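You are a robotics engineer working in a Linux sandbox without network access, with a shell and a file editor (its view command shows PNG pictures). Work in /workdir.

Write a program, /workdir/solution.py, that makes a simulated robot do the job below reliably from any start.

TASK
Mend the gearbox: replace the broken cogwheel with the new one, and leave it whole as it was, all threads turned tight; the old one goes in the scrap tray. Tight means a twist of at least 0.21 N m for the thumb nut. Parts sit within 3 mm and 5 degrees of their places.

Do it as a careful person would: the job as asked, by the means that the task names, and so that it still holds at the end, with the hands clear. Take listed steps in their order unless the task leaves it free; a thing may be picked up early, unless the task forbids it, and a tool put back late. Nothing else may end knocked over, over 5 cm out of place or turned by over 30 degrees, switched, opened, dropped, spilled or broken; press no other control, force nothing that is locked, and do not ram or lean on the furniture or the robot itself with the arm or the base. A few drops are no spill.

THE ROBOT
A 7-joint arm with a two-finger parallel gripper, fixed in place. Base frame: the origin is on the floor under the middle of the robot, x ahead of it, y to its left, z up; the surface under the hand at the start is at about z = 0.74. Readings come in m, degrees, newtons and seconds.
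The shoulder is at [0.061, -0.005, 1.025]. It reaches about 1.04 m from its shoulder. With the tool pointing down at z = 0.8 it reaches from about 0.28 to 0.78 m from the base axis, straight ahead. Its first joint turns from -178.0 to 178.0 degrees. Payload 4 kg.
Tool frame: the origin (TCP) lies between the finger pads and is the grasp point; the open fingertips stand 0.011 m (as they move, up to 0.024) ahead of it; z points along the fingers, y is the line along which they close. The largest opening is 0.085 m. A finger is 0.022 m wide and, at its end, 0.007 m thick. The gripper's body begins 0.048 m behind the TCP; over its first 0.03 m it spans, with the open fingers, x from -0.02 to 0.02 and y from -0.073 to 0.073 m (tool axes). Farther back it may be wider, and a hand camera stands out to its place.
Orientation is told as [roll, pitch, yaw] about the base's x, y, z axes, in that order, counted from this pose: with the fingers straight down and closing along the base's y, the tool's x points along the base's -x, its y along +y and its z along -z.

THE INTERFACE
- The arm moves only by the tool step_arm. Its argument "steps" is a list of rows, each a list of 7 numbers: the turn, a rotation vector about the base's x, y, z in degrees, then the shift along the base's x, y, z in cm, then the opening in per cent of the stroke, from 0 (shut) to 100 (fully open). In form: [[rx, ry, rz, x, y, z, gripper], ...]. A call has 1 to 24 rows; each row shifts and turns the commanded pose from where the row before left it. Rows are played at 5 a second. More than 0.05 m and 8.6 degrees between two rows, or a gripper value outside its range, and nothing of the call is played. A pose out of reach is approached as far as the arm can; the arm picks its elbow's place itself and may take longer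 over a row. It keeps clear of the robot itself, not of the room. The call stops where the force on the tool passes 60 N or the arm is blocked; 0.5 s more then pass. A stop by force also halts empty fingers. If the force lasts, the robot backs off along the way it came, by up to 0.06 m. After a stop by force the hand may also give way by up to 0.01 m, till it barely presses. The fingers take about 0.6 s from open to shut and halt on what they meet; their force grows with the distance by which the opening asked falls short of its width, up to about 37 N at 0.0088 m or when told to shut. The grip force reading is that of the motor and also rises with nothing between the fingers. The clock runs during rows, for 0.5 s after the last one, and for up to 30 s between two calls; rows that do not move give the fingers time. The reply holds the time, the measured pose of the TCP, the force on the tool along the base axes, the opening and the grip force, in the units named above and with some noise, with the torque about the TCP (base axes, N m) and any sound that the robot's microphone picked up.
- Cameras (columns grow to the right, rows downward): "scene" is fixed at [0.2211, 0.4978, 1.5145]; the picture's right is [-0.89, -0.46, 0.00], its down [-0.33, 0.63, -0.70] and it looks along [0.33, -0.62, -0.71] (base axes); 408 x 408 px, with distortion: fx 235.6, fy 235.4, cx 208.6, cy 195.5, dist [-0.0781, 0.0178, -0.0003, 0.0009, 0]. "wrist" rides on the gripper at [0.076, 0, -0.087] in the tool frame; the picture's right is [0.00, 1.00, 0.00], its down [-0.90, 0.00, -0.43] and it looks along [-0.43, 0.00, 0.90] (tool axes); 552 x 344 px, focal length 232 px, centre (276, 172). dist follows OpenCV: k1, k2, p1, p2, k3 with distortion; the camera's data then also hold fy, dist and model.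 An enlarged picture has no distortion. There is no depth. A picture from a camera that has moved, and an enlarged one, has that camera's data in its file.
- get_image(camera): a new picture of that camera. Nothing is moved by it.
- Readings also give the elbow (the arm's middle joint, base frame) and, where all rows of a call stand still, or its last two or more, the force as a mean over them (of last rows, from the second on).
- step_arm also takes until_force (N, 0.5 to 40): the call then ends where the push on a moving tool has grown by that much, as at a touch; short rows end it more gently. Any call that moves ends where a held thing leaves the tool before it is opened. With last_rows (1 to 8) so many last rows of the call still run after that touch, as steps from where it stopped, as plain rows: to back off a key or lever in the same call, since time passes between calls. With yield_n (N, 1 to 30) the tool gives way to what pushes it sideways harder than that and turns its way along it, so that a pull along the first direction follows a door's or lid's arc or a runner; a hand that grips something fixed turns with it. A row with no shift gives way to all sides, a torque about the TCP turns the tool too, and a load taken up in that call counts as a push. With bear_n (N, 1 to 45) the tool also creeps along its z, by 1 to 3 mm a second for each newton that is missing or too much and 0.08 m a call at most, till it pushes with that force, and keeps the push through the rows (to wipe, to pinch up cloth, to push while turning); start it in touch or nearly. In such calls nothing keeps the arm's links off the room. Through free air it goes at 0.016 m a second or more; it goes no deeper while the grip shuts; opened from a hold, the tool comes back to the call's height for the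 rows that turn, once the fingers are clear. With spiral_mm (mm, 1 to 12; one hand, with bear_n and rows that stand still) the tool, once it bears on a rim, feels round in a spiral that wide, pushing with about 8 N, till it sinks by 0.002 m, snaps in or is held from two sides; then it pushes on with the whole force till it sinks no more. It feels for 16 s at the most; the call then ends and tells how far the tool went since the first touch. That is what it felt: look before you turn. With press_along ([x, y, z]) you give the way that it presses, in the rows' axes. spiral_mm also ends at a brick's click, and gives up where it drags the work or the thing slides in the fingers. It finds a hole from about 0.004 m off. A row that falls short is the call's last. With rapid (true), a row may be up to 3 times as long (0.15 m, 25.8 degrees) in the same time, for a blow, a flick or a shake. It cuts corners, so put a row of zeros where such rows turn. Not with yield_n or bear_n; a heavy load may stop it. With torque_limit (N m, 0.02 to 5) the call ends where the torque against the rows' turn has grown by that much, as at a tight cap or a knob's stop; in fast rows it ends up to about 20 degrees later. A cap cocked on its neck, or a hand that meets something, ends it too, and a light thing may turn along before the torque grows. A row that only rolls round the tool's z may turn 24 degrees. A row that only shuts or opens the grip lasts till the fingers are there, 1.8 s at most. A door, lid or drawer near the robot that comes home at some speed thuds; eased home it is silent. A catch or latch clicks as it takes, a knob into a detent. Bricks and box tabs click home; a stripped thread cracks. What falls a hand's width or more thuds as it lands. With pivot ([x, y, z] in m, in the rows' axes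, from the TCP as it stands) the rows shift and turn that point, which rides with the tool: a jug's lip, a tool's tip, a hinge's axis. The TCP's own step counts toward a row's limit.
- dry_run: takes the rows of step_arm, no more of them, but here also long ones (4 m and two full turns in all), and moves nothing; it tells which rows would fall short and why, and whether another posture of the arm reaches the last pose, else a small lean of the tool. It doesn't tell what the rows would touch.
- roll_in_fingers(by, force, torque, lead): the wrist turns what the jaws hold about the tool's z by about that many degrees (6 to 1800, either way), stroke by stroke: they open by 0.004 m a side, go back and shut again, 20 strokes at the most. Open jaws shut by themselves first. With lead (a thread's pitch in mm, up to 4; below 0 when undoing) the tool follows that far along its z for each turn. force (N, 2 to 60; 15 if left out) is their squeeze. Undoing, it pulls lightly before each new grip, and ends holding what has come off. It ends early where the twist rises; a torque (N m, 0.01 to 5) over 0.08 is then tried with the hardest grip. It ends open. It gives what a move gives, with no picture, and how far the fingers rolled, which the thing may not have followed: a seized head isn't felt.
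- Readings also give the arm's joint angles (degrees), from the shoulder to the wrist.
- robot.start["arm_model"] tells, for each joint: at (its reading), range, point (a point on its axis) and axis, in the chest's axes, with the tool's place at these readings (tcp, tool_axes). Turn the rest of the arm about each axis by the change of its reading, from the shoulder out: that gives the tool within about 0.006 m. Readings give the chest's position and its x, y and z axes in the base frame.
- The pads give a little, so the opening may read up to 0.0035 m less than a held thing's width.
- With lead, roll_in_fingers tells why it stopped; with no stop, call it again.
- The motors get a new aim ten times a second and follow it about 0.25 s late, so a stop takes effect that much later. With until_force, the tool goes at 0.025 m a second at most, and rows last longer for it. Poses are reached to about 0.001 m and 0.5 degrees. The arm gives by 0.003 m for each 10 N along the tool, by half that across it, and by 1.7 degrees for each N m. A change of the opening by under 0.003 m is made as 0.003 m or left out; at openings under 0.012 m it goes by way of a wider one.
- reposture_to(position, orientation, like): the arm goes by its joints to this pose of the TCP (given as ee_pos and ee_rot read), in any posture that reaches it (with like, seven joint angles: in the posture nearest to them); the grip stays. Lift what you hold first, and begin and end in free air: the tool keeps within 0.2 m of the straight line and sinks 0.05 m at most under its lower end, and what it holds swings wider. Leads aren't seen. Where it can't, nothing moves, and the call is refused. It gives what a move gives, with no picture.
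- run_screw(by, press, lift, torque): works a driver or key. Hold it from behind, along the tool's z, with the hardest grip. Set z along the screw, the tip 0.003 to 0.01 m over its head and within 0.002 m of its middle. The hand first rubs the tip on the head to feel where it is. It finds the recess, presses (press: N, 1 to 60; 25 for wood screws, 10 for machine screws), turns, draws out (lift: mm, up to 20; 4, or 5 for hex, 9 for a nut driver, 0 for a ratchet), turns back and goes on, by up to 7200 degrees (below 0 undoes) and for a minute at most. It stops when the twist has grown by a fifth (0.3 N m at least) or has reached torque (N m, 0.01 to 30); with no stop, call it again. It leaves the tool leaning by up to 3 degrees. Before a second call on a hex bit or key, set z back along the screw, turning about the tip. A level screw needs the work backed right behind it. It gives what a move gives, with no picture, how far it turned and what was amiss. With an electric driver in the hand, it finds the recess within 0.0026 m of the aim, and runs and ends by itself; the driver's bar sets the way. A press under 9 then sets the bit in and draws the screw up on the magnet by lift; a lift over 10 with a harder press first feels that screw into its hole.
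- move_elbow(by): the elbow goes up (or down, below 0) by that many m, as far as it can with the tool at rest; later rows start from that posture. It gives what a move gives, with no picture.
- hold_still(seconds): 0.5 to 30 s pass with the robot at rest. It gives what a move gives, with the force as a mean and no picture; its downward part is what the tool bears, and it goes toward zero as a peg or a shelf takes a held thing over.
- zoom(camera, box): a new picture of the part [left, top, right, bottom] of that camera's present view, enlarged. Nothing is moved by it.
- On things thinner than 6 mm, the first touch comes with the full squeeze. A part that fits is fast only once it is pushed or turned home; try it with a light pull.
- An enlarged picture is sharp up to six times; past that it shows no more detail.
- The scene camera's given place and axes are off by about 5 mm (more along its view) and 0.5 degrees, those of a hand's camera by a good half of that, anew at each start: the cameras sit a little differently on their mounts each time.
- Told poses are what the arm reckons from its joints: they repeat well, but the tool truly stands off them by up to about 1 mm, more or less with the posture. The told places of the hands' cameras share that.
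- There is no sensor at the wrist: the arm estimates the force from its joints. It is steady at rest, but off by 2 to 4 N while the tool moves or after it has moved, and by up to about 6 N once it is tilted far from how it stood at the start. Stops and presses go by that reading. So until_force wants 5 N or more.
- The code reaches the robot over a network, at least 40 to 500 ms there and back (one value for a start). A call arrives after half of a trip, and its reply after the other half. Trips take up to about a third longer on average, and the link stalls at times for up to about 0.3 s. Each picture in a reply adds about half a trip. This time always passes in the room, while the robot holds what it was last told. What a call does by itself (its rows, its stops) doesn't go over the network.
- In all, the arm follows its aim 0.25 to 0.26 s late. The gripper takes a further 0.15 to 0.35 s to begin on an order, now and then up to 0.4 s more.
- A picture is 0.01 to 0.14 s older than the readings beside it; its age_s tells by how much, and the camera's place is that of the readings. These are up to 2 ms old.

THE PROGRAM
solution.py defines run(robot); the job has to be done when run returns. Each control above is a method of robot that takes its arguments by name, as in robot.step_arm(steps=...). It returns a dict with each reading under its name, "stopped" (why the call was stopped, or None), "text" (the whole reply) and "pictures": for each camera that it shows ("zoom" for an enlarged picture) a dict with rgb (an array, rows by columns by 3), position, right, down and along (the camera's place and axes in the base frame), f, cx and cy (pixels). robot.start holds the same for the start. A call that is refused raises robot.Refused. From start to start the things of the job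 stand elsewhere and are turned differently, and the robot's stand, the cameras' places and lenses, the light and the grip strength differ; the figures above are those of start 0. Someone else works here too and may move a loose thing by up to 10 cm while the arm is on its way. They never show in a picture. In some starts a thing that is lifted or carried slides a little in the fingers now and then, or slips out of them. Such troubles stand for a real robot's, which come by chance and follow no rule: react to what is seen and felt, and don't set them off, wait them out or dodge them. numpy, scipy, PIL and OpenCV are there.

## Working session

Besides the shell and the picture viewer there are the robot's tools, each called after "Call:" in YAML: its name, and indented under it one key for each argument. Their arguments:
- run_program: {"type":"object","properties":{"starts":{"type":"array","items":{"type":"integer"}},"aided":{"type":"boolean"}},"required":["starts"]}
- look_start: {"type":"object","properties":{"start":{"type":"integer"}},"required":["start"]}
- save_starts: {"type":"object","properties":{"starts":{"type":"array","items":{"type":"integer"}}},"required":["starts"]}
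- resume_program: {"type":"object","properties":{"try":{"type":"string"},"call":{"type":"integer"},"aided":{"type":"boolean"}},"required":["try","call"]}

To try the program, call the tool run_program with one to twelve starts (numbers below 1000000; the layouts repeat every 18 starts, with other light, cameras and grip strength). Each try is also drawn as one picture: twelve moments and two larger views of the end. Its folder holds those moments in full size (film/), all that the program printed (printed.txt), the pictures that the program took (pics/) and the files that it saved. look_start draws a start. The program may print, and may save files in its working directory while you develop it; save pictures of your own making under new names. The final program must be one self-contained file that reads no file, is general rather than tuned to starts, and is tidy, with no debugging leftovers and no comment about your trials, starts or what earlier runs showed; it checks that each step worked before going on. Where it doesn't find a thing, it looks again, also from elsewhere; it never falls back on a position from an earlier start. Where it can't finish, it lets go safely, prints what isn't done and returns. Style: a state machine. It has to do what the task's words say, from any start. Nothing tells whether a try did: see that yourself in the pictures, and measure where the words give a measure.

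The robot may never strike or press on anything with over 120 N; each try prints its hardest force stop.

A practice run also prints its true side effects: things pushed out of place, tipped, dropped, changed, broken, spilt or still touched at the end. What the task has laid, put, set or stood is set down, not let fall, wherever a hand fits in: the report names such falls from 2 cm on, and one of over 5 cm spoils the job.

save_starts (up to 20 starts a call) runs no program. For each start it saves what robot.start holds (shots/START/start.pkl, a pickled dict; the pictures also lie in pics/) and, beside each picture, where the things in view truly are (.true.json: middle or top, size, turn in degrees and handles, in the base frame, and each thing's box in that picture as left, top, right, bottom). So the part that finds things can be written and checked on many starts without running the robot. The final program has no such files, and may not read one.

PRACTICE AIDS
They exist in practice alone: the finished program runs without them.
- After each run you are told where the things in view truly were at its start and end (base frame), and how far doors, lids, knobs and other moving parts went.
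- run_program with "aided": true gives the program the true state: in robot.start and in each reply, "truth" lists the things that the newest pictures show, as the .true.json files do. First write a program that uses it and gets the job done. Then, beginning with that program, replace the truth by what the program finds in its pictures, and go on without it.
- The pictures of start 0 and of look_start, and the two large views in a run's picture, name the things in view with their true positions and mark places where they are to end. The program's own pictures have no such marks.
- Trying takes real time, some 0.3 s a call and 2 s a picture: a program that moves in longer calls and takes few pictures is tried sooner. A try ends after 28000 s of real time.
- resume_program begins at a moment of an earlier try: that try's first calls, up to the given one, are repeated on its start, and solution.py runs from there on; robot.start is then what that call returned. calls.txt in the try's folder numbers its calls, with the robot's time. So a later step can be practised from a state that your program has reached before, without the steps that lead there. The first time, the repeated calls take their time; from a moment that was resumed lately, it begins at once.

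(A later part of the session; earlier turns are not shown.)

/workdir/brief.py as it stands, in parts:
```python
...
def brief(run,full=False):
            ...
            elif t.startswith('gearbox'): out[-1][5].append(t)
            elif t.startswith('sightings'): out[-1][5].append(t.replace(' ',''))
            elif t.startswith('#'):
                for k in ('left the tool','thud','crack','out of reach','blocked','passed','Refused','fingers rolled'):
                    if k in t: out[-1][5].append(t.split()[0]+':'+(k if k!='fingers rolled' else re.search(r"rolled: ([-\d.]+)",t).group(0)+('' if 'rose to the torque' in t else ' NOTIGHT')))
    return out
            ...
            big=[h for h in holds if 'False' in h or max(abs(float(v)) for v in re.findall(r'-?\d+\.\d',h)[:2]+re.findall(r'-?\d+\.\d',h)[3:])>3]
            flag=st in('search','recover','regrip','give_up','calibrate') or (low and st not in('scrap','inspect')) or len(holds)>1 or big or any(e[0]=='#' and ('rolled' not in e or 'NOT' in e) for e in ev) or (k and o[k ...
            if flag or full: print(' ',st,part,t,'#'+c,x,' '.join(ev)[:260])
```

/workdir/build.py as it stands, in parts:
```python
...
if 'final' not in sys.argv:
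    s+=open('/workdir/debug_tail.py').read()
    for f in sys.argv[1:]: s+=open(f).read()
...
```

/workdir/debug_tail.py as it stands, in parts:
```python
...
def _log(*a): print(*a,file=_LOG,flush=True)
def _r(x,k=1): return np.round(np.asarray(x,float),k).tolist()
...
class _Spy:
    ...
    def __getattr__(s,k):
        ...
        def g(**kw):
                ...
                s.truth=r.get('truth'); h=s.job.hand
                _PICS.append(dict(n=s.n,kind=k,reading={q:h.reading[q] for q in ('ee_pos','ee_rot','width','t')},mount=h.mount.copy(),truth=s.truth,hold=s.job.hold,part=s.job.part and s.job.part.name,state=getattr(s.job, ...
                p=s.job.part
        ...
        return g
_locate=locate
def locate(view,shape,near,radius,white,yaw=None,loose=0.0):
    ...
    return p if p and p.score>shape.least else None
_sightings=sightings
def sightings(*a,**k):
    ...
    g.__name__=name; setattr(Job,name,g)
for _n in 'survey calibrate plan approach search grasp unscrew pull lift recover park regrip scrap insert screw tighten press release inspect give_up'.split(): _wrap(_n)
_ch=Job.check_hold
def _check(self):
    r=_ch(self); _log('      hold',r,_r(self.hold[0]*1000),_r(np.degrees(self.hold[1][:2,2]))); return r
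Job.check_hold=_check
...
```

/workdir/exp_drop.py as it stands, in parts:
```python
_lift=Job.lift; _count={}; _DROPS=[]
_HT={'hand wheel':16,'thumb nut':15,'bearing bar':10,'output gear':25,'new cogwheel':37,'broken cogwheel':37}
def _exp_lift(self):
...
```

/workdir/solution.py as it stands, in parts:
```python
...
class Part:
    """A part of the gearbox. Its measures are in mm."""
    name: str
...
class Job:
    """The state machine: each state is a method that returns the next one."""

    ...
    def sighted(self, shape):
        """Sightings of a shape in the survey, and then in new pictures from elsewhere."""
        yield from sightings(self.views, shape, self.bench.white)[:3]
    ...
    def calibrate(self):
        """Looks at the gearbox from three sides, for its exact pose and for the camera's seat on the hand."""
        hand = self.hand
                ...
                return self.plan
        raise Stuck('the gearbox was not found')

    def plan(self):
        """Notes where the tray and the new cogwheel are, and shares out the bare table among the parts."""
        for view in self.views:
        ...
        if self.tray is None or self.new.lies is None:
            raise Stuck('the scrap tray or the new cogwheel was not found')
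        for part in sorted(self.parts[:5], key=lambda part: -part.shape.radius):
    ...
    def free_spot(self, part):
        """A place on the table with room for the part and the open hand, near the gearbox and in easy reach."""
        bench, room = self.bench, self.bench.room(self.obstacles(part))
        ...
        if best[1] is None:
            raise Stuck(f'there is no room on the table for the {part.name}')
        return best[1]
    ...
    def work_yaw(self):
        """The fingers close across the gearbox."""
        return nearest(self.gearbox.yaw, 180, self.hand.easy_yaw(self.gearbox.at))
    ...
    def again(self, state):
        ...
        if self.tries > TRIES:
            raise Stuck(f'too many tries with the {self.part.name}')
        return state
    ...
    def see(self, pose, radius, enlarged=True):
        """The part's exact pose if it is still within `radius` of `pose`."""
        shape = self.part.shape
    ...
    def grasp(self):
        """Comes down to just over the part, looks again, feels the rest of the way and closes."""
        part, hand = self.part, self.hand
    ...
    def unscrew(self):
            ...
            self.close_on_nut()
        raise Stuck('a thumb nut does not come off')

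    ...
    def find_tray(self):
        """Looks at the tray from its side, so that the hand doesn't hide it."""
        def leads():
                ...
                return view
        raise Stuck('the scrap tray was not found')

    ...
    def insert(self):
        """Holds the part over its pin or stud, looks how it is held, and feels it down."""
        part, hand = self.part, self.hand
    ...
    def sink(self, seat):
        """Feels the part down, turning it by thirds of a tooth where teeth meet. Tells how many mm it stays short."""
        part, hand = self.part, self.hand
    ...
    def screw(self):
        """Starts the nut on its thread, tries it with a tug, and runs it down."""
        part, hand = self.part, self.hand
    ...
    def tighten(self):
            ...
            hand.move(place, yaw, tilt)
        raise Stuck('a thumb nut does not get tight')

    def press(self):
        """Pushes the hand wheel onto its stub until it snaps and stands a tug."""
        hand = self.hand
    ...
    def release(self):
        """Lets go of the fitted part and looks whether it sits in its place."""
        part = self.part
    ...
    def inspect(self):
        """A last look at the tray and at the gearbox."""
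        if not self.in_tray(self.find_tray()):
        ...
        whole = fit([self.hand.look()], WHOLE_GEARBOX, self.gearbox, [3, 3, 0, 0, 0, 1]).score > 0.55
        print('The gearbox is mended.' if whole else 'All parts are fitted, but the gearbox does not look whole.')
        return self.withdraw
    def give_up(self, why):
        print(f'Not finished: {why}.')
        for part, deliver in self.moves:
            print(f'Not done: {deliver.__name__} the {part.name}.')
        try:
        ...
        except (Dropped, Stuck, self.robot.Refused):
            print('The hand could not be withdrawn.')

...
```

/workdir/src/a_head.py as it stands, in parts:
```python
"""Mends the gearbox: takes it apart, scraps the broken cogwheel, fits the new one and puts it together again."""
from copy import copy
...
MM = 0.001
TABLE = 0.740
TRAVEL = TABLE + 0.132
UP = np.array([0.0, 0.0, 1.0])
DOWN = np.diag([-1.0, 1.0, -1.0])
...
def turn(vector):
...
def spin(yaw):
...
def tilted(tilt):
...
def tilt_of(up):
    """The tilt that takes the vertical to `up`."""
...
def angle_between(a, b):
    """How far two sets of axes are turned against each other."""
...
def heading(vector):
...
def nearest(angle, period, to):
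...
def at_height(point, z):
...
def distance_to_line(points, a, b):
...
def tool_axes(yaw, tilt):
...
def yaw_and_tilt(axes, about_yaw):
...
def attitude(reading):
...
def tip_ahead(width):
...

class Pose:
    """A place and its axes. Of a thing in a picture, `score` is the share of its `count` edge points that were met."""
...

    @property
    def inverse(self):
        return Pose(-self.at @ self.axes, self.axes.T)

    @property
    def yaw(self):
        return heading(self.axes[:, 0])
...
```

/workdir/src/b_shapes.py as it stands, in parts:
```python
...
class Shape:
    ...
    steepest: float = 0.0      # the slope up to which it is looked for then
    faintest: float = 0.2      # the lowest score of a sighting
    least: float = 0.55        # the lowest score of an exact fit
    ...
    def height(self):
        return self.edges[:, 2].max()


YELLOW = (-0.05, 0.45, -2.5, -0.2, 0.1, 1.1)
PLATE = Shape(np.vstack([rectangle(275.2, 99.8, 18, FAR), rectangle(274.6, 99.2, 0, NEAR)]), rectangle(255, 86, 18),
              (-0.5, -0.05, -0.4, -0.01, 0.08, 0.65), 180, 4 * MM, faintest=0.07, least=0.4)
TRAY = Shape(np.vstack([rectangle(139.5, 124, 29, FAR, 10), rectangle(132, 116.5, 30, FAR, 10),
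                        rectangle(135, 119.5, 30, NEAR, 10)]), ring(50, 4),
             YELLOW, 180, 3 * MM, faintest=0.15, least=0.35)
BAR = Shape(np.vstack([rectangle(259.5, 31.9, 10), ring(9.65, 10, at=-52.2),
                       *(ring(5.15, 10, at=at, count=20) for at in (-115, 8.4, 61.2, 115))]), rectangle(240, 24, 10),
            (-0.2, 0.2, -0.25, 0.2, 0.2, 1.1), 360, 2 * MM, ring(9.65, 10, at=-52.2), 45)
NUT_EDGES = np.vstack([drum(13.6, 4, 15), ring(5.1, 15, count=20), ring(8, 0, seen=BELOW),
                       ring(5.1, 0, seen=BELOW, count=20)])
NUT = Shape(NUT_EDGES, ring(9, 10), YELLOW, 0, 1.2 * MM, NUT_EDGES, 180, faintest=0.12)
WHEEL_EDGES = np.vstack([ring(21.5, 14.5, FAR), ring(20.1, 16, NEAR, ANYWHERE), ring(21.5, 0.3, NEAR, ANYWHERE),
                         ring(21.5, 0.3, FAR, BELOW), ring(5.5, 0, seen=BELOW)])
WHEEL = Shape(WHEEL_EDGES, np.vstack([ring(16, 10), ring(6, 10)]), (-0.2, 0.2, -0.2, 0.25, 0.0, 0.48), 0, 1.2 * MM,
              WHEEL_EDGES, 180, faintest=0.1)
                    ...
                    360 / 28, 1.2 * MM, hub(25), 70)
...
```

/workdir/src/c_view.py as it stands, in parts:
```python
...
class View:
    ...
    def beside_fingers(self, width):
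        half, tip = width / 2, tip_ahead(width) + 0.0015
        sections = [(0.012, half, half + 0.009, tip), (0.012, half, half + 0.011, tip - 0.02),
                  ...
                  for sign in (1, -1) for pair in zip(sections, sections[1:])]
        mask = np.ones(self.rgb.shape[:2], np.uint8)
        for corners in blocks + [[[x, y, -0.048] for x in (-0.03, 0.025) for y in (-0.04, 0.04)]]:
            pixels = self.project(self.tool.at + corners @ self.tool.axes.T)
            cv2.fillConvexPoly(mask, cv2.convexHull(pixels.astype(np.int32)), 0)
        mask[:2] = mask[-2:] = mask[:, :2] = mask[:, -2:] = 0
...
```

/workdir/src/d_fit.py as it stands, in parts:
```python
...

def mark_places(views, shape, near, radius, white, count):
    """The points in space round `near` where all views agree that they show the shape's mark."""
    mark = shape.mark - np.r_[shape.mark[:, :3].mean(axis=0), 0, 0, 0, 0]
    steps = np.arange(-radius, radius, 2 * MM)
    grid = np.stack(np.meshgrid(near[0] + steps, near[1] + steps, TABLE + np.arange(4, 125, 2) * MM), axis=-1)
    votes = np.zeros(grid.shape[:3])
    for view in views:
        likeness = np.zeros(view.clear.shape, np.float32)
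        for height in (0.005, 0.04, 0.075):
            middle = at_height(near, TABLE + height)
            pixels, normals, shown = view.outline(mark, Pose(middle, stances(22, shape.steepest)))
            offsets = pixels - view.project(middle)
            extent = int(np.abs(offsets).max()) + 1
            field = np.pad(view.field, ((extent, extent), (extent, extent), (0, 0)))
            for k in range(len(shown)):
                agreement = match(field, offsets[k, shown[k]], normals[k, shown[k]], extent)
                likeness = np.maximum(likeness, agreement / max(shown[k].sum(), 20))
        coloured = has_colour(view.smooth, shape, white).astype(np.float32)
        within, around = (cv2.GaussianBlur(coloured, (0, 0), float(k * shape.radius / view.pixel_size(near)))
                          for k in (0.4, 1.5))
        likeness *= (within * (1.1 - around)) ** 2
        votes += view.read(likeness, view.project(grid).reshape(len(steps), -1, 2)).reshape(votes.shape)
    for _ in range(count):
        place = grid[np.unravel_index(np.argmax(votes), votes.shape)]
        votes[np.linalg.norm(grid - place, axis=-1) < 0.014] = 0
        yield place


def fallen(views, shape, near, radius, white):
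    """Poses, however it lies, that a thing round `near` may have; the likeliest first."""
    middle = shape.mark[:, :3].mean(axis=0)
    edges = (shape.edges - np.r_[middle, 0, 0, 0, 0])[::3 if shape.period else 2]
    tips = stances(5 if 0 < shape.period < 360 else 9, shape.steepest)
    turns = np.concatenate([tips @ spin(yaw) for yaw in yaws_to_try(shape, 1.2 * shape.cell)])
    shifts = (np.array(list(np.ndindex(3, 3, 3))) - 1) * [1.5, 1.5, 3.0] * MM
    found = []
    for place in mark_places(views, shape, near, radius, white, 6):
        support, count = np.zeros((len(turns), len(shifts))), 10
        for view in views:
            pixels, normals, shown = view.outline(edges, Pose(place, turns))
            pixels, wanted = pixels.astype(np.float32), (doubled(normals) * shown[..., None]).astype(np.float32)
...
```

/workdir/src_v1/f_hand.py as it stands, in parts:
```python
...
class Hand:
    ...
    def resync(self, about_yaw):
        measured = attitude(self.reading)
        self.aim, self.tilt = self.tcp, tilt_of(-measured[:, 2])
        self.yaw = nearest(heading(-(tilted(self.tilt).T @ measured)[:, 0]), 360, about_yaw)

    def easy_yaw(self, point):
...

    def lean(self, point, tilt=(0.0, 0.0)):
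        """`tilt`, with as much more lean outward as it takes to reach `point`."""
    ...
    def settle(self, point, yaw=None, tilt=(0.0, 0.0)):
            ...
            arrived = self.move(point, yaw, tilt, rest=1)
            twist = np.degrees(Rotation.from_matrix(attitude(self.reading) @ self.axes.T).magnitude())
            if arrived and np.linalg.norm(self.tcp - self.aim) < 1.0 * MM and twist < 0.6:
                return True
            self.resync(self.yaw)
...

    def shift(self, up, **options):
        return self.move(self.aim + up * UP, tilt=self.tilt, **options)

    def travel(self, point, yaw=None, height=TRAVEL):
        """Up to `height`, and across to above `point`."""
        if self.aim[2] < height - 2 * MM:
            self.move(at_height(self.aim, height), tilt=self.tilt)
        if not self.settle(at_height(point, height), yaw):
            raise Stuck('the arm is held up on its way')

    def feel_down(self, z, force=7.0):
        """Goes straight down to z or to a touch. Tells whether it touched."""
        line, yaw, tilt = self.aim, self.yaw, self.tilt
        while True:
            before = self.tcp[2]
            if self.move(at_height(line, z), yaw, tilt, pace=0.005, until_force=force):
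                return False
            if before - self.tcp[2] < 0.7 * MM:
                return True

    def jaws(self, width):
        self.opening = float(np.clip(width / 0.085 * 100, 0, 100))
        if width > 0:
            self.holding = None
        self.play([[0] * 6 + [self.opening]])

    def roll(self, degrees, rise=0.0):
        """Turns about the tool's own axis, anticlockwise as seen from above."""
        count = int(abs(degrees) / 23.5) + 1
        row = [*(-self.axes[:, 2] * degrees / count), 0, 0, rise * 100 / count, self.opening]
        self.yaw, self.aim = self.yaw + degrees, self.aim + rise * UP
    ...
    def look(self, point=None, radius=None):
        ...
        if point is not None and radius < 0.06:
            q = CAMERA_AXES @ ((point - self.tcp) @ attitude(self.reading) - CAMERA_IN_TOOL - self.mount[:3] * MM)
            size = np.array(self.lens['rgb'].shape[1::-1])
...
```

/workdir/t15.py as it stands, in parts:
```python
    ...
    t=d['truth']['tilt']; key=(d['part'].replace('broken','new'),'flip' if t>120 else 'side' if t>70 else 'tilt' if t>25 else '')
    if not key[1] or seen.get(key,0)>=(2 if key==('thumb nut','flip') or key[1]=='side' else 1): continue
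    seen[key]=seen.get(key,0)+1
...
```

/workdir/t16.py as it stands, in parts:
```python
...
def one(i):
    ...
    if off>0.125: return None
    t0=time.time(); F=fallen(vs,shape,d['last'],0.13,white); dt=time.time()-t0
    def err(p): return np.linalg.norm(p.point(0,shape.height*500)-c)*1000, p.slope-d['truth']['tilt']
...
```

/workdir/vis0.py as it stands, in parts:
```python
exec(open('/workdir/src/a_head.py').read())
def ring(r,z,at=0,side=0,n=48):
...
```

View /workdir/v/a.png

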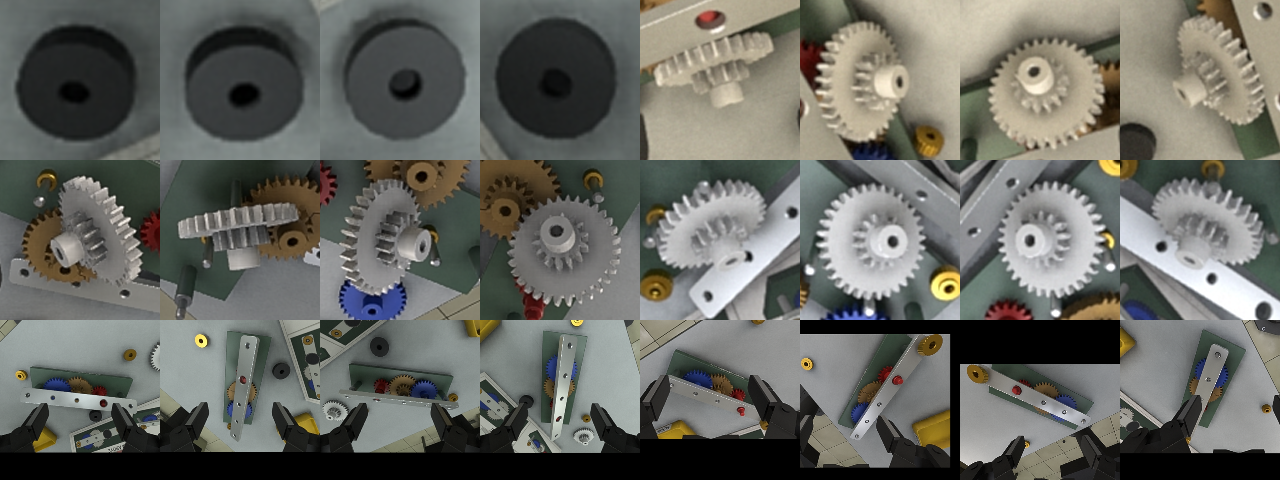

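```bash
cd /workdir; python3 - <<'E'
s=open('src/d_fit.py').read()
i=s.index("def mark_places(")
s=s[:i]+'''def mark_places(views, shape, near, radius, white, count):
    """The points in space round `near` where all views agree that they show the shape's mark."""
    mark = shape.mark - np.r_[shape.middle, 0, 0, 0, 0]
    steps = np.arange(-radius, radius, 2 * MM)
    grid = np.stack(np.meshgrid(near[0] + steps, near[1] + steps, TABLE + np.arange(4, 125, 2) * MM), axis=-1)
    votes = np.zeros((2, *grid.shape[:3]), np.float32)
    for view in views:
        likeness = np.zeros(view.clear.shape, np.float32)
        for height in (0.005, 0.04, 0.075):
            middle = at_height(near, TABLE + height)
            pixels, normals, shown = view.outline(mark, Pose(middle, stances(22, shape.steepest)))
            offsets = pixels - view.project(middle)
            extent = int(np.abs(offsets).max()) + 1
            field = np.pad(view.field, ((extent, extent), (extent, extent), (0, 0)))
            for k in range(len(shown)):
                agreement = match(field, offsets[k, shown[k]], normals[k, shown[k]], extent)
                likeness = np.maximum(likeness, agreement / np.float32(max(shown[k].sum(), 20)))
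        coloured = has_colour(view.smooth, shape, white).astype(np.float32)
        within, around = (cv2.GaussianBlur(coloured, (0, 0), float(k * shape.radius / view.pixel_size(near)))
                          for k in (0.4, 1.5))
        pixels = view.project(grid).reshape(len(steps), -1, 2)
        for tally, weight in zip(votes, (within * (1.1 - around), within)):
            tally += view.read(likeness * weight ** 2, pixels).reshape(tally.shape)
    for k in range(count):
        place = grid[np.unravel_index(np.argmax(votes[k % 2]), grid.shape[:3])]
        votes[:, np.linalg.norm(grid - place, axis=-1) < 0.014] = 0
        yield place


def rough_poses(views, shape, places):
    """For each place of the shape's mark, the few poses that agree best with the views."""
    edges = (shape.edges - np.r_[shape.middle, 0, 0, 0, 0])[::3 if shape.period else 2]
    tips = stances(5 if 0 < shape.period < 360 else 9, shape.steepest)
    turns = np.concatenate([tips @ spin(yaw) for yaw in yaws_to_try(shape, 1.2 * shape.cell)])
    shifts = (np.array(list(np.ndindex(3, 3, 3))) - 1) * [1.5, 1.5, 3.0] * MM
    for place in places:
        support, count = np.zeros((len(turns), len(shifts))), 10
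        for view in views:
            pixels, normals, shown = view.outline(edges, Pose(place, turns))
            pixels, wanted = pixels.astype(np.float32), (doubled(normals) * shown[..., None]).astype(np.float32)
            count += shown.sum(axis=1, keepdims=True)
            for k, shift in enumerate((view.project(place + shifts) - view.project(place)).astype(np.float32)):
                support[:, k] += np.einsum('tpc,tpc->t', view.read(view.field, pixels + shift), wanted)
        support /= count
        for _ in range(3):
            which, k = np.unravel_index(np.argmax(support), support.shape)
            support[turns[:, :, 2] @ turns[which, :, 2] > 0.97] = -np.inf
            yield Pose(place + shifts[k] - turns[which] @ shape.middle, turns[which])


def fallen(views, shape, near, white, hints):
    """The poses that a thing round `near` may have, however it lies; the likeliest first."""
    def exact(pose):
        return fit(views, shape.edges, pose, [5, 5, 5, 15, 15, 3 * (shape.period > 0)], reaches=(2.5, 2, 1.5, 1, 0.8))

    def evidence(pose):
        return (pose.score - 0.4) * pose.count

    places = mark_places(views, shape, near, 0.13, white, 12)
    found = [exact(pose) for pose in [*hints, *rough_poses(views, shape, places)]]
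    if shape.steepest == 180:
        over = Pose((shape.height + shape.collar) * UP, DOWN)
        found += [exact(pose @ over) for pose in found if evidence(pose) > 30]
    found = [pose for pose in found
             if pose.score > 0.48 and evidence(pose) > 45 and pose.at[2] + shape.lowest(pose.axes) > TABLE - 2.8 * MM
             and np.median([colour_share(view, shape, pose, white) for view in views]) > 0.4]
    return [levelled(shape, pose) for pose in sorted(found, key=evidence, reverse=True)]


def levelled(shape, pose):
    """Takes a thing that is all but level as level, and one that all but stands on the table as standing on it."""
    if np.radians(pose.slope) * shape.radius > 2 * MM:
        return pose
    foot = pose.at + pose.axes @ shape.middle - spin(pose.yaw) @ shape.middle
    return Pose(foot if foot[2] > TABLE + 3 * MM else at_height(foot, TABLE), spin(pose.yaw), pose.score, pose.count)
'''
open('src/d_fit.py','w').write(s)

s=open('src/b_shapes.py').read()
s=s.replace('''    faintest: float = 0.2 ''','''    collar: float = 0.0        # how far its body begins over its foot
    faintest: float = 0.2 ''')
s=s.replace("NUT_EDGES, 180, faintest=0.12","NUT_EDGES, 180, 4 * MM, faintest=0.12")
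s=s.replace('''        return self.edges[:, 2].max()
''','''        return self.edges[:, 2].max()

    @cached_property
    def middle(self):
        return self.mark[:, :3].mean(axis=0)

    def lowest(self, axes):
        """How far its lowest point is over its foot when it is turned like this."""
        rims = np.vstack([self.edges[:, :3], self.edges[:, :3] * [1, 1, 0] + self.collar * UP, np.zeros(3)])
        return (rims @ axes[2]).min()

    def prisms(self, pose):
        """The room that it takes, level by level: the ends of a line on that level, and the radius round it."""
        half = 114 if self.period == 360 else 0
        return [(pose.point(-half, z / MM), pose.point(half, z / MM),
                 np.linalg.norm(self.edges[self.edges[:, 2] == z, :2], axis=1).max() - half * MM)
                for z in np.unique(self.edges[:, 2])]
''')
open('src/b_shapes.py','w').write(s)

s=open('src/a_head.py').read()
s=s.replace('''class Pose:''','''def hand_blocks(width):
    """The fingers at this opening, as the corners of blocks in the tool's frame."""
    half, tip = width / 2, tip_ahead(width)
    sections = [(0.012, half, half + 0.009, tip), (0.012, half, half + 0.011, tip - 0.02),
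                (0.013, half, half + 0.022, tip - 0.038), (0.021, 0.012, 0.07, -0.053)]
    return np.array([[[x, sign * y, z] for dx, y0, y1, z in pair for x in (dx, -dx) for y in (y0, y1)]
                     for sign in (1, -1) for pair in zip(sections, sections[1:])])


class Pose:''')
open('src/a_head.py','w').write(s)

s=open('src/c_view.py').read()
old=s[s.index("        half, tip = width / 2, tip_ahead(width) + 0.0015"):s.index("            pixels = self.project(self.tool.at + corners")]
new='''        mask = np.ones(self.rgb.shape[:2], np.uint8)
        palm = np.array([[x, y, -0.048] for x in (-0.03, 0.025) for y in (-0.04, 0.04)])
        for corners in [*hand_blocks(width) + 1.5 * MM * UP, palm]:
'''
s=s.replace(old,new)
open('src/c_view.py','w').write(s)

s=open('src/f_hand.py').read()
s=s.replace('''        measured = attitude(self.reading)
        self.aim, self.tilt = self.tcp, tilt_of(-measured[:, 2])
        self.yaw = nearest(heading(-(tilted(self.tilt).T @ measured)[:, 0]), 360, about_yaw)
''','''        self.aim = self.tcp
        self.yaw, self.tilt = yaw_and_tilt(self.pose.axes, about_yaw)
''')
s=s.replace('''    @property
    def width(self):''','''    @property
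    def pose(self):
        return Pose(self.tcp, attitude(self.reading))

    @property
    def width(self):''')
s=s.replace('''    def lean(self''','''    def usable_yaw(self, point, yaw):
        return self.easy_yaw(point) + np.clip(yaw - self.easy_yaw(point), -135, 135)

    def can_take(self, tool, rise):
        """Tells whether the arm and its wrist get to this pose of the tool, and to `rise` over it."""
        wrist = tool.at + rise * UP - self.length * tool.axes[:, 2] - self.shoulder
        x, y, z = wrist[:2] / np.linalg.norm(wrist[:2]) @ tool.axes[:2]
        return (0.32 < np.linalg.norm(wrist) < self.span and tool.axes[2, 2] < -0.56 and z > -0.37
                and abs(heading([x, y])) < 145)

    def lean(self''')
s=s.replace('''            twist = np.degrees(Rotation.from_matrix(attitude(self.reading) @ self.axes.T).magnitude())
            if arrived and np.linalg.norm(self.tcp - self.aim) < 1.0 * MM and twist < 0.6:
''','''            if arrived and np.linalg.norm(self.tcp - self.aim) < MM and angle_between(self.pose.axes, self.axes) < 0.6:
''')
old=s[s.index("    def shift(self"):s.index("    def jaws(self")]
new='''    def shift(self, up, **options):
        return self.move(self.aim + up * UP, tilt=self.tilt, **options)

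    def rise(self, height, **options):
        if self.aim[2] < height - 2 * MM:
            self.shift(height - self.aim[2], **options)

    def travel(self, point, yaw=None, height=TRAVEL):
        """Up to `height`, and across to above `point`."""
        self.rise(height)
        if not self.settle(at_height(point, height), self.usable_yaw(point, self.yaw) if yaw is None else yaw):
            raise Stuck('the arm is held up on its way')

    def descend(self, tool):
        """Turns over this pose of the tool and comes straight down to it. Tells whether it got there."""
        yaw, tilt = yaw_and_tilt(tool.axes, self.easy_yaw(tool.at))
        return (self.move(at_height(tool.at, max(self.aim[2], tool.at[2])), yaw, tilt)
                and self.settle(tool.at, yaw, tilt))

    def feel(self, point, force=7.0):
        """Goes straight to a point or to a touch. Tells whether it touched."""
        yaw, tilt = self.yaw, self.tilt
        while True:
            before = np.linalg.norm(self.tcp - point)
            if self.move(point, yaw, tilt, pace=0.005, until_force=force):
                return False
            if before - np.linalg.norm(self.tcp - point) < 0.7 * MM:
                return True

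'''
s=s.replace(old,new)
s=s.replace("(point - self.tcp) @ attitude(self.reading)","(point - self.tcp) @ self.pose.axes")
open('src/f_hand.py','w').write(s)
E
cat > src/g_job.py <<'E'


@dataclass(eq=False)
class Part:
    """A part of the gearbox. Its measures are in mm."""
    name: str
    shape: Shape
    along: float           # its seat, along the base plate from the middle
    up: float              # its seat, over the table
    entry: float           # the top of its pin or stud, over the seat
    pinch: float           # where it is gripped, over its foot
    width: float           # its width there
    swivel: float          # how far, in degrees, the hand may come from aside
    mesh: float = 0.0      # how far over the seat its teeth can land on its neighbour's
    lies: Pose = None      # where it was last seen; None while it is in its seat

    def __post_init__(self):
        self.trim = np.zeros(2)
        self.pad = tip_ahead(self.width * MM) - 6 * MM
        self.grip = self.pinch * MM + self.pad


SURVEY = [(0.5, 0.4), (0.55, 0.2), (0.55, 0.0), (0.55, -0.2)]
SURVEY_AGAIN = [(0.42, 0.52), (0.6, 0.3), (0.62, 0.1), (0.62, -0.1), (0.55, -0.33)]
SURVEY_HEIGHT = TABLE + 0.31
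CARRY = TABLE + 0.097      # the lowest point of a carried part clears the gearbox here
STAND_OFF = 0.025
HOVER = 0.043
TRAY_FLOOR = 4 * MM
PITCH = 1.25 * MM
SWING = 150.0              # the wrist's stroke to either side of its middle
TWISTS = (0.3, 0.26, 0.23)
NUDGES = [(0, 0), (0, 0), (1.2, 0), (-1.2, 0), (0, 1.2), (0, -1.2)]
SWIVELS = {sign * angle: turn([0, sign * angle, 0]) for angle in (*range(0, 20, 2), *range(20, 145, 5))
           for sign in (1, -1)}
UPRIGHTS = [(-115, 56, 9), (115, 56, 9), (-115, 74, 4), (115, 74, 4), (-52.2, 30, 22.5), (-52.2, 80, 9),
            (8.4, 64, 4), (61.2, 64, 4), (61.2, 30, 9)]     # what stays on the base plate: along, top, radius
TRIES = 12


def hand_points(width):
    """Points all over the hand, in the tool's frame, while it closes on a thing of this width."""
    shares = [np.array([1 - share, share]) for share in np.linspace(0, 1, 4)]
    blend = np.array([np.kron(np.kron(a, b), c) for a in shares for b in shares for c in shares])
    blocks = np.concatenate([hand_blocks(width) * [0.92, 1, 1], hand_blocks(width + 0.02),
                             [[[x, y, z] for z in (-0.07, -0.11) for x in (-0.04, 0.098) for y in (-0.04, 0.04)]]])
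    return (blend @ blocks).reshape(-1, 3)


def clearance(points, prisms):
    """How far the points stay off the table and these prisms. Room above a thing counts fourfold."""
    room = 4 * (points[:, 2].min() - TABLE)
    for a, b, radius in prisms:
        aside = distance_to_line(points[:, :2], a[:2], b[:2]) - radius
        room = min(room, np.maximum(aside, 4 * (points[:, 2] - max(a[2], b[2]))).min())
    return room


class Job:
    """The state machine: each state is a method that returns the next one."""

    def __init__(self, robot):
        self.robot, self.hand = robot, Hand(robot)
        wheel = Part('hand wheel', WHEEL, -52.2, 70, 10, 7.9, 43, 140)
        nuts = [Part('thumb nut', NUT, along, 66, 8, 7.6, 27.5, 140) for along in (-115, 115)]
        bar = Part('bearing bar', BAR, 0, 56, 24, 7.3, 32, 20)
        gear = Part('output gear', OUTPUT_GEAR, 61.2, 30, 34, 18, 21, 30, mesh=11)
        self.old = Part('broken cogwheel', OLD_COG, 8.4, 18, 46, 31.5, 21, 30, mesh=10)
        self.new = replace(self.old, name='new cogwheel', shape=NEW_COG)
        self.new.trim = self.old.trim
        self.parts = [wheel, *nuts, bar, gear, self.old, self.new]
        self.moves = ([(part, self.park) for part in (wheel, *nuts, bar, gear)] + [(self.old, self.scrap)]
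                      + [(part, self.insert) for part in (self.new, gear, bar, *nuts, wheel)])
        self.part = self.deliver = self.hold = self.gearbox = self.tray = self.bench = self.views = None
        self.spots, self.blocked, self.missed, self.leads, self.tries = {}, [], [], None, 0

    def run(self):
        state = self.survey
        while state:
            try:
                state = state()
            except Dropped:
                state = self.recover
            except (Stuck, self.robot.Refused) as why:
                state = self.give_up(why)

    def next_move(self):
        if not self.moves:
            return self.inspect
        self.part, self.deliver = self.moves[0]
        self.missed, self.leads, self.tries = [], None, 0
        return self.approach

    def finish_move(self):
        self.moves.pop(0)
        return self.next_move

    def count_try(self):
        self.tries += 1
        if self.tries > TRIES:
            raise Stuck(f'too many tries with the {self.part.name}')

    # Finding the way round the bench

    def overview(self, places):
        views = []
        for place in places:
            self.hand.travel(at_height(place, TABLE), -90.0, SURVEY_HEIGHT)
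            views.append(self.hand.look())
        return views

    def survey(self):
        try:
            self.hand.reading = self.robot.reposture_to(position=[*SURVEY[0], SURVEY_HEIGHT], orientation=[0, 0, -90],
                                                        like=[38, 30, 0, 65, 0, 85, 50])
            self.hand.resync(-90.0)
        except self.robot.Refused:
            pass
        self.views = self.overview(SURVEY)
        self.bench = Bench(self.views)
        return self.calibrate

    def sighted(self, shape):
        """Sightings of a shape in the survey, and then in new pictures from elsewhere."""
        yield from sightings(self.views, shape, self.bench.white)[:3]
        yield from sightings(self.overview(SURVEY_AGAIN), shape, self.bench.white)[:3]

    def calibrate(self):
        """Looks at the gearbox from three sides, for its exact pose and for the camera's seat on the hand."""
        hand = self.hand
        for guess in self.sighted(PLATE):
            middle = nearest(guess.yaw, 90, hand.easy_yaw(guess.at))
            views = []
            for yaw in (middle + 90, middle, middle - 90):
                hand.travel(guess.at, yaw, TABLE + 0.18)
                views.append(hand.look())
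            results = []
            for flip in (0, 180):
                near = Pose(guess.at, spin(guess.yaw + flip))
                a, b = (candidates(view, WHOLE_GEARBOX, near, 0.04, range(-5, 6), 2 * MM)[0] for view in views[::2])
                mount = hand.mount + np.r_[(b.at - a.at) / 2 @ views[0].tool.axes / MM, 0, 0, 0]
                between = Pose((a.at + b.at) / 2, spin(heading(a.axes[:, 0] + b.axes[:, 0])))
                pose = fit(views, WHOLE_GEARBOX, between, [20, 20, 0, 0, 0, 5], mount, (4, 3, 2, 1.5, 1, 1))
                dark = max(colour_share(view, WHEEL, Pose(pose.point(-52.2, 70)), self.bench.white) for view in views)
                results.append((pose.score * (dark > 0.5), pose, mount))
                for view in views:
                    view.seat(hand.mount)
            score, pose, mount = max(results, key=lambda result: result[0])
            if score > 0.62:
                self.gearbox, hand.mount = pose, mount
                return self.plan
        raise Stuck('the gearbox was not found')

    def plan(self):
        """Notes where the tray and the new cogwheel are, and shares out the bare table among the parts."""
        for view in self.views:
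            view.seat(self.hand.mount)
        self.tray, self.new.lies = (next(self.sighted(shape), None) for shape in (TRAY, NEW_COG))
        if self.tray is None or self.new.lies is None:
            raise Stuck('the scrap tray or the new cogwheel was not found')
        for part in sorted(self.parts[:5], key=lambda part: -part.shape.radius):
            self.spots[part] = self.free_spot(part)
        return self.next_move

    def seat(self, part):
        return Pose(self.gearbox.point(part.along + part.trim[0], part.up, part.trim[1]), self.gearbox.axes)

    def place(self, part):
        return part.lies or self.seat(part)

    def work_yaw(self):
        """The fingers close across the gearbox."""
        return nearest(self.gearbox.yaw, 180, self.hand.easy_yaw(self.gearbox.at))

    def solids(self, but):
        """All that is known to stand on the table but one part, as prisms."""
        gearbox = self.gearbox
        rim = [self.tray.point(68 * a, 30, 60 * b) for a, b in ((1, 1), (1, -1), (-1, -1), (-1, 1), (1, 1))]
        return ([(gearbox.point(-122, 18, side), gearbox.point(122, 18, side), 0.017) for side in (-33, 0, 33)]
                + [(gearbox.point(along, top), gearbox.point(along, top), r * MM) for along, top, r in UPRIGHTS]
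                + [(a, b, 0.004) for a, b in zip(rim, rim[1:])]
                + [prism for part in self.parts if part is not but for prism in part.shape.prisms(self.place(part))])

    def free_spot(self, part):
        """A place on the table with room for the part and the open hand, near the gearbox and in easy reach."""
        bench = self.bench
        taken = [(self.gearbox.point(-95), self.gearbox.point(95), 0.062), (self.tray.at, self.tray.at, 0.08)]
        taken += [(at, at, 0.04) for at in self.blocked]
        taken += [prism for other, spot in self.spots.items() for prism in other.shape.prisms(spot)]
        room = bench.room(self.solids(part) + taken)
        out = np.linalg.norm(bench.points - self.hand.shoulder[:2], axis=2)
        cost = (0.1 * np.linalg.norm(bench.points - self.seat(part).at[:2], axis=2)
                + 2 * np.maximum(out - (self.hand.span - 0.06), 0) + 2 * np.maximum(0.4 - out, 0))
        best = (-np.inf, None)
        for turned in (0, -20, 20, -40, 40, -60, 60, 90) if part.shape is BAR else (0,):
            axes = spin(self.gearbox.yaw + turned)
            margin = room - max(0.042, part.shape.radius * (part.shape is not BAR) + 0.01)
            if part.shape is BAR:
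                for along in np.linspace(-0.125, 0.125, 11):
                    margin = np.minimum(margin, bench.value(room, bench.points + along * axes[:2, 0]) - 0.025)
            merit = np.minimum(margin, 0.03) - cost - abs(turned) * 5e-5
            index = np.unravel_index(np.argmax(merit), merit.shape)
            if merit[index] > best[0] and margin[index] > -0.008:
                best = merit[index], Pose([*bench.points[index], TABLE], axes)
        if best[1] is None:
            raise Stuck(f'there is no room on the table for the {part.name}')
        return best[1]

    def check_gearbox(self):
        """Looks whether the gearbox stands where it stood; if not, finds it anew. Tells whether it has moved."""
        hand, before = self.hand, self.gearbox
        pose = fit([hand.look()], PLATE.edges, before, [3, 3, 0, 0, 0, 1])
        if pose.score > 0.25 and np.linalg.norm(pose.at - before.at) < 3 * MM:
            return False
        point, yaw = hand.aim, hand.yaw
        for _ in range(2):
            across = nearest(self.gearbox.yaw + 90, 180, hand.easy_yaw(self.gearbox.at))
            hand.travel(self.gearbox.at + 0.04 * spin(across)[:, 0], across, TABLE + 0.24)
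            view = hand.look()
            for guess in sightings([view], PLATE, self.bench.white)[:1]:
                pose = locate(view, PLATE, guess, 0.015, self.bench.white) or self.gearbox
                turned = nearest(pose.yaw - self.gearbox.yaw, 180, 0)
                if np.linalg.norm(pose.at - self.gearbox.at) > 1.5 * MM or abs(turned) > 0.7:
                    self.gearbox = Pose(pose.at, spin(self.gearbox.yaw + turned))
        hand.travel(point, yaw, point[2])
        return self.gearbox is not before

    def choose(self, options, about, rise, tightest):
        """Of poses of the tool and their costs, the best one that the arm can take and that leaves the hand room."""
        points, prisms = hand_points(self.part.width * MM), self.solids(self.part)
        costed = [(cost + 0.03 * angle_between(tool.axes, about), tool) for cost, tool in options]
        best = (np.inf, None)
        for cost, tool in sorted(costed, key=lambda option: option[0]):
            if cost < best[0] and self.hand.can_take(tool, rise):
                room = clearance(tool.at + points @ tool.axes.T, prisms)
                cost += max(5 - room / MM, 0)
                if room > tightest and cost < best[0]:
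                    best = cost, tool
        return best[1]

    # Taking a part

    def grips(self, pose):
        """Ways to take a part that lies loose: rolled about its axis, swivelled about the pads, slid along it."""
        part = self.part
        first = self.work_yaw() - (self.gearbox.yaw if part.shape is BAR else pose.yaw)
        for rolled in range(0, 1 if part.shape is BAR else 360, 15):
            straight = pose.axes @ spin(first + rolled) @ DOWN
            for angle, swivel in SWIVELS.items():
                axes = straight @ swivel
                if abs(angle) > part.swivel or axes[2, 2] > -0.5:
                    continue
                cost = abs(angle) + 50 * sum(angle_between(axes, tried) < 20 for tried in self.missed)
                for slide in range(-6, 7, 2):
                    if not part.mesh or slide >= 0.19 * abs(angle) - 1:
                        tool = Pose(pose.point(0, part.pinch + slide) - part.pad * axes[:, 2], axes)
                        yield cost + 5 * abs(slide), tool

    def best_grip(self):
        part = self.part
        if part.lies:
            return self.choose(self.grips(part.lies), tool_axes(self.work_yaw(), (0, 0)), STAND_OFF, -MM)
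        seat = self.seat(part)
        tilt = self.hand.lean(seat.at + (part.grip + (part.entry + 3) * MM) * UP)
        axes = tool_axes(self.work_yaw(), tilt)
        return Pose(seat.point(0, part.pinch + 0.2 * np.linalg.norm(tilt)) - part.pad * axes[:, 2], axes)

    def see(self, pose, radius):
        """The part's exact pose if it is still within `radius` of `pose`."""
        shape = self.part.shape
        view = self.hand.look(pose.point(0, 0.6 * shape.height / MM), shape.radius + 0.014)
        return locate(view, shape, pose, radius, self.bench.white)

    def approach(self):
        """Goes over the part and looks whether it is still there."""
        part, hand = self.part, self.hand
        tool = self.best_grip()
        if tool is None:
            return self.search
        hand.rise(TRAVEL)
        hand.opening = (part.width + 20) / 85 * 100
        hand.travel(self.place(part).at, yaw_and_tilt(tool.axes, hand.easy_yaw(tool.at))[0])
        if not part.lies:
            self.check_gearbox()
        elif part.lies.slope < 0.5:
            seen = self.see(part.lies, 0.018)
            if seen is None:
                return self.search
            part.lies = seen
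        return self.grasp

    def grasp(self):
        """Comes down to just over the part, looks again, feels the rest of the way and closes."""
        part, hand = self.part, self.hand
        pose, tool = self.place(part), self.best_grip()
        if tool is None:
            return self.search
        back = Pose(-STAND_OFF * UP)
        if not hand.descend(tool @ back):
            return self.miss
        seen = self.see(pose, 0.008)
        if seen is None:
            return self.search
        self.leads = None
        if part.lies:
            part.lies = seen
        else:
            part.trim[:] = ((seen.at - self.gearbox.point(part.along)) @ self.gearbox.axes)[:2] / MM
        turned = seen.axes @ pose.axes.T if part.shape is BAR else np.eye(3)
        tool = Pose(seen.at + turned @ (tool.at - pose.at), turned @ tool.axes)
        hand.settle((tool @ back).at, *yaw_and_tilt(tool.axes, hand.yaw))
        if hand.feel(tool.at):
            return self.miss
        hand.jaws(0)
        if abs(hand.width - part.width * MM) > 3 * MM:
            return self.miss
        hand.holding, self.hold = hand.width, hand.pose.inverse @ seen
        on_stud = part.shape is NUT and np.linalg.norm((seen.at - self.seat(part).at)[:2]) < 3 * MM
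        return self.unscrew if on_stud and seen.slope < 0.5 else self.lift

    def miss(self):
        """The grip was no good: the hand backs off, and will try another."""
        hand = self.hand
        self.missed.append(hand.axes)
        hand.jaws((self.part.width + 20) * MM)
        hand.move(hand.aim - STAND_OFF * hand.axes[:, 2], tilt=hand.tilt)
        self.leads = None
        return self.search

    def unscrew(self):
        hand = self.hand
        end, top = hand.easy_yaw(hand.aim) + SWING, hand.aim[2] + self.part.entry * MM
        for _ in range(16):
            stroke = end - hand.yaw
            hand.roll(stroke, min(PITCH * stroke / 360, top - hand.aim[2]))
            if hand.tug():
                return self.lift
            hand.jaws(0.036)
            hand.roll(-2 * SWING)
            self.close_on_nut()
        raise Stuck('a thumb nut does not come off')

    def close_on_nut(self):
        self.hand.jaws(0)
        self.hand.holding = self.part.width * MM

    def lift(self):
        """Draws the part straight up, gently as long as it may be on a pin, stub or stud."""
        part, hand = self.part, self.hand
        start, part.lies = hand.aim, self.held
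        if not hand.shift((part.entry + 12) * MM, pace=0.005):
            hand.move(start, tilt=hand.tilt, until_force=8)
            return self.miss
        hand.rise(CARRY + self.hang(hand.axes), pace=0.025)
        return self.deliver

    # Looking for a part that is not where it was

    def recover(self):
        """The part has slipped out of the fingers."""
        self.part.lies = Pose(at_height(self.hand.tcp, TABLE))
        self.hand.jaws((self.part.width + 20) * MM)
        self.leads = None
        return self.search

    def look_around(self, near, turned=0):
        """Looks at a place from four sides. Gives the likeliest pose of the part there, if any."""
        part, hand = self.part, self.hand
        out = at_height(near.at - hand.shoulder, 0)
        middle = at_height(hand.shoulder + out * np.clip(1, *np.array([0.36, 0.74]) / np.linalg.norm(out)), TABLE)
        easy = hand.easy_yaw(middle)
        hand.rise(TRAVEL)
        hand.opening = 100.0
        views = []
        for yaw in easy + turned + np.array([135, 45, -45, -135]) * (1 if hand.yaw > easy else -1):
            hand.travel(middle - 0.04 * spin(yaw)[:, 0], yaw, TABLE + 0.16)
            views.append(hand.look())
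        twins = [self.place(other) for other in self.parts if other.shape is part.shape and other is not part]
        poses = fallen(views, part.shape, middle, self.bench.white, [near, self.seat(part)])
        return [pose for pose in poses if all(np.linalg.norm(pose.at - twin.at) > 0.02 for twin in twins)][:1]

    def possible_poses(self):
        """Where the missing part may be: round its last place first, and then all over the table."""
        last = self.place(self.part)
        yield from self.look_around(last)
        yield from self.look_around(last, 15)
        for sighting in sightings(self.overview(SURVEY + SURVEY_AGAIN), self.part.shape, self.bench.white)[:3]:
            yield from self.look_around(sighting)
        for way in range(0, 360, 60):
            yield from self.look_around(Pose(last.at + 0.19 * spin(way)[:, 0]))

    def search(self):
        part = self.part
        if self.leads is None:
            self.count_try()
            self.leads = self.possible_poses()
        lead = next(self.leads, None)
        if lead is None:
            raise Stuck(f'the {part.name} was not found where it can be taken')
        in_seat = np.linalg.norm(lead.at - self.seat(part).at) < 2.5 * MM and lead.slope < 0.5
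        part.lies = None if in_seat else lead
        return self.approach

    # Carrying a part and putting it down

    @property
    def held(self):
        return self.hand.pose @ self.hold

    @property
    def skew(self):
        """How far the held part's axis is off the tool's."""
        return 180 - self.hold.slope

    def hang(self, axes):
        """How far the held part reaches below the TCP with the tool turned like this."""
        return -(axes @ self.hold.at)[2] - self.part.shape.lowest(axes @ self.hold.axes)

    def check_hold(self):
        """Measures how the part sits in the fingers, where it may have slid. Tells whether it could be made out."""
        shape, pad = self.part.shape, self.part.pad * UP
        view = self.hand.look(self.held.point(0, 0.6 * shape.height / MM), shape.radius + 0.012)
        changes = [Pose(slide * MM * UP) for slide in (0, 3.5, -3.5, 7, -7, 10.5, -10.5)]
        changes += [Pose(pad, SWIVELS[angle]) @ Pose(-pad) for angle in (10, -10, 20, -20)]
        best = None
        for change in changes:
            pose = locate(view, shape, view.tool @ change @ self.hold, 0.012, self.bench.white, loose=4.0)
            if pose and (best is None or pose.score > best.score + 0.02):
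                best = pose
            if best and best.score > 0.85:
                break
        if best:
            self.hold = view.tool.inverse @ best
        return best is not None

    def carry(self, point, yaw=None):
        hand = self.hand
        hand.travel(point, yaw, CARRY + max(self.hang(hand.axes), self.hang(tool_axes(hand.yaw, (0, 0)))))

    def rests(self, spot):
        """Ways to put the held part down: upright, nearly so, or on its side as a step towards that."""
        shape, hand = self.part.shape, self.hand
        level = tilted(-tilt_of(hand.axes @ self.hold.axes[:, 2])) @ hand.axes
        first = spot.yaw - heading(level @ self.hold.axes[:, 0]) if shape is BAR else 0
        outward = spin(heading(spot.at - hand.shoulder))[:, 0]
        for rolled in range(0, 360, 180 if shape is BAR else 15):
            straight = spin(first + rolled) @ level
            for angle, swivel in SWIVELS.items():
                if abs(angle) <= 30 or (abs(angle) == 90 and not shape.period):
                    axes = straight @ swivel
                    up = axes @ self.hold.axes[:, 2]
                    middle = axes @ self.hold.point(0, shape.height / 2 / MM)
                    yield (abs(angle) * shape.radius / 0.015 + 30 * (abs(angle) == 90) * (up @ outward),
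                           Pose(at_height(spot.at - middle, spot.at[2] + self.hang(axes)), axes))

    def lower_onto(self, spot):
        """Carries the part to a spot, feels it down and lets go. Tells whether it met nothing else on the way."""
        part, hand = self.part, self.hand
        self.carry(spot.at)
        if self.skew < 25:
            self.check_hold()
        tool = self.choose(self.rests(spot), hand.axes, HOVER, -0.024)
        if tool is None or not hand.descend(Pose(tool.at + HOVER * UP, tool.axes)):
            return False
        if not hand.feel(at_height(hand.aim, tool.at[2] - 0.009), 6.0) or hand.tcp[2] > tool.at[2] + 0.008:
            return False
        held = self.held
        part.lies = held if held.slope > 45 else Pose(at_height(held.at, spot.at[2]), spin(held.yaw))
        self.let_go()
        return True

    def let_go(self):
        hand = self.hand
        hand.jaws((self.part.width + 16) * MM)
        hand.rise(max(hand.aim[2] + 0.03, TABLE + 0.11), rest=1)

    def set_down(self):
        """Puts the part on a free spot of the table. Tells whether it is then seen to stand there upright."""
        part = self.part
        while True:
            spot = self.spots.pop(part, None) or self.free_spot(part)
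            if self.lower_onto(spot):
                break
            self.count_try()
            self.blocked.append(spot.at)
        if part.lies.slope > 45:
            return False
        self.hand.travel(part.lies.at)
        seen = self.see(part.lies, 0.018)
        part.lies = seen or part.lies
        return seen is not None

    def park(self):
        return self.finish_move if self.set_down() else self.search

    def regrip(self):
        self.count_try()
        return self.grasp if self.set_down() else self.search

    def find_tray(self):
        """Looks at the tray from its side, so that the hand doesn't hide it."""
        def leads():
            yield self.tray
            yield from sightings([self.hand.look()], TRAY, self.bench.white)[:1]
            yield from sightings(self.overview(SURVEY[::-1]), TRAY, self.bench.white)[:2]

        for lead in leads():
            yaw = self.hand.easy_yaw(lead.at)
            side = np.sign((self.gearbox.at - lead.at) @ spin(yaw)[:, 1])
            self.hand.travel(lead.at + spin(yaw) @ [0.04, 0.11 * side, 0], yaw, CARRY + self.old.grip)
            view = self.hand.look()
            tray = locate(view, TRAY, lead, 0.035, self.bench.white, turned=90)
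            if tray:
                self.tray = tray
                return view
        raise Stuck('the scrap tray was not found')

    def in_tray(self):
        view = self.find_tray()
        pose = locate(view, OLD_COG, Pose(self.tray.at + TRAY_FLOOR * UP), 0.03, self.bench.white)
        self.old.lies = pose or self.old.lies
        return pose is not None

    def scrap(self):
        if self.skew > 10:
            return self.regrip
        self.find_tray()
        if not self.lower_onto(Pose(self.tray.at + TRAY_FLOOR * UP)):
            self.count_try()
            return self.scrap
        return self.finish_move if self.in_tray() else self.search

    # Fitting a part

    def hold_is_fit(self):
        aside, out = (2.5, 3) if self.part.shape is NUT else (7, 5)
        x, _, z = self.hold.at
        return self.skew < 5 and abs(x) < aside * MM and abs(z - self.part.grip) < out * MM

    def pose_for(self, foot):
        """The tool's place, yaw and tilt that hold the part level and in line with the gearbox, its foot at `foot`."""
        yaw = self.work_yaw()
        if self.part.shape is BAR:
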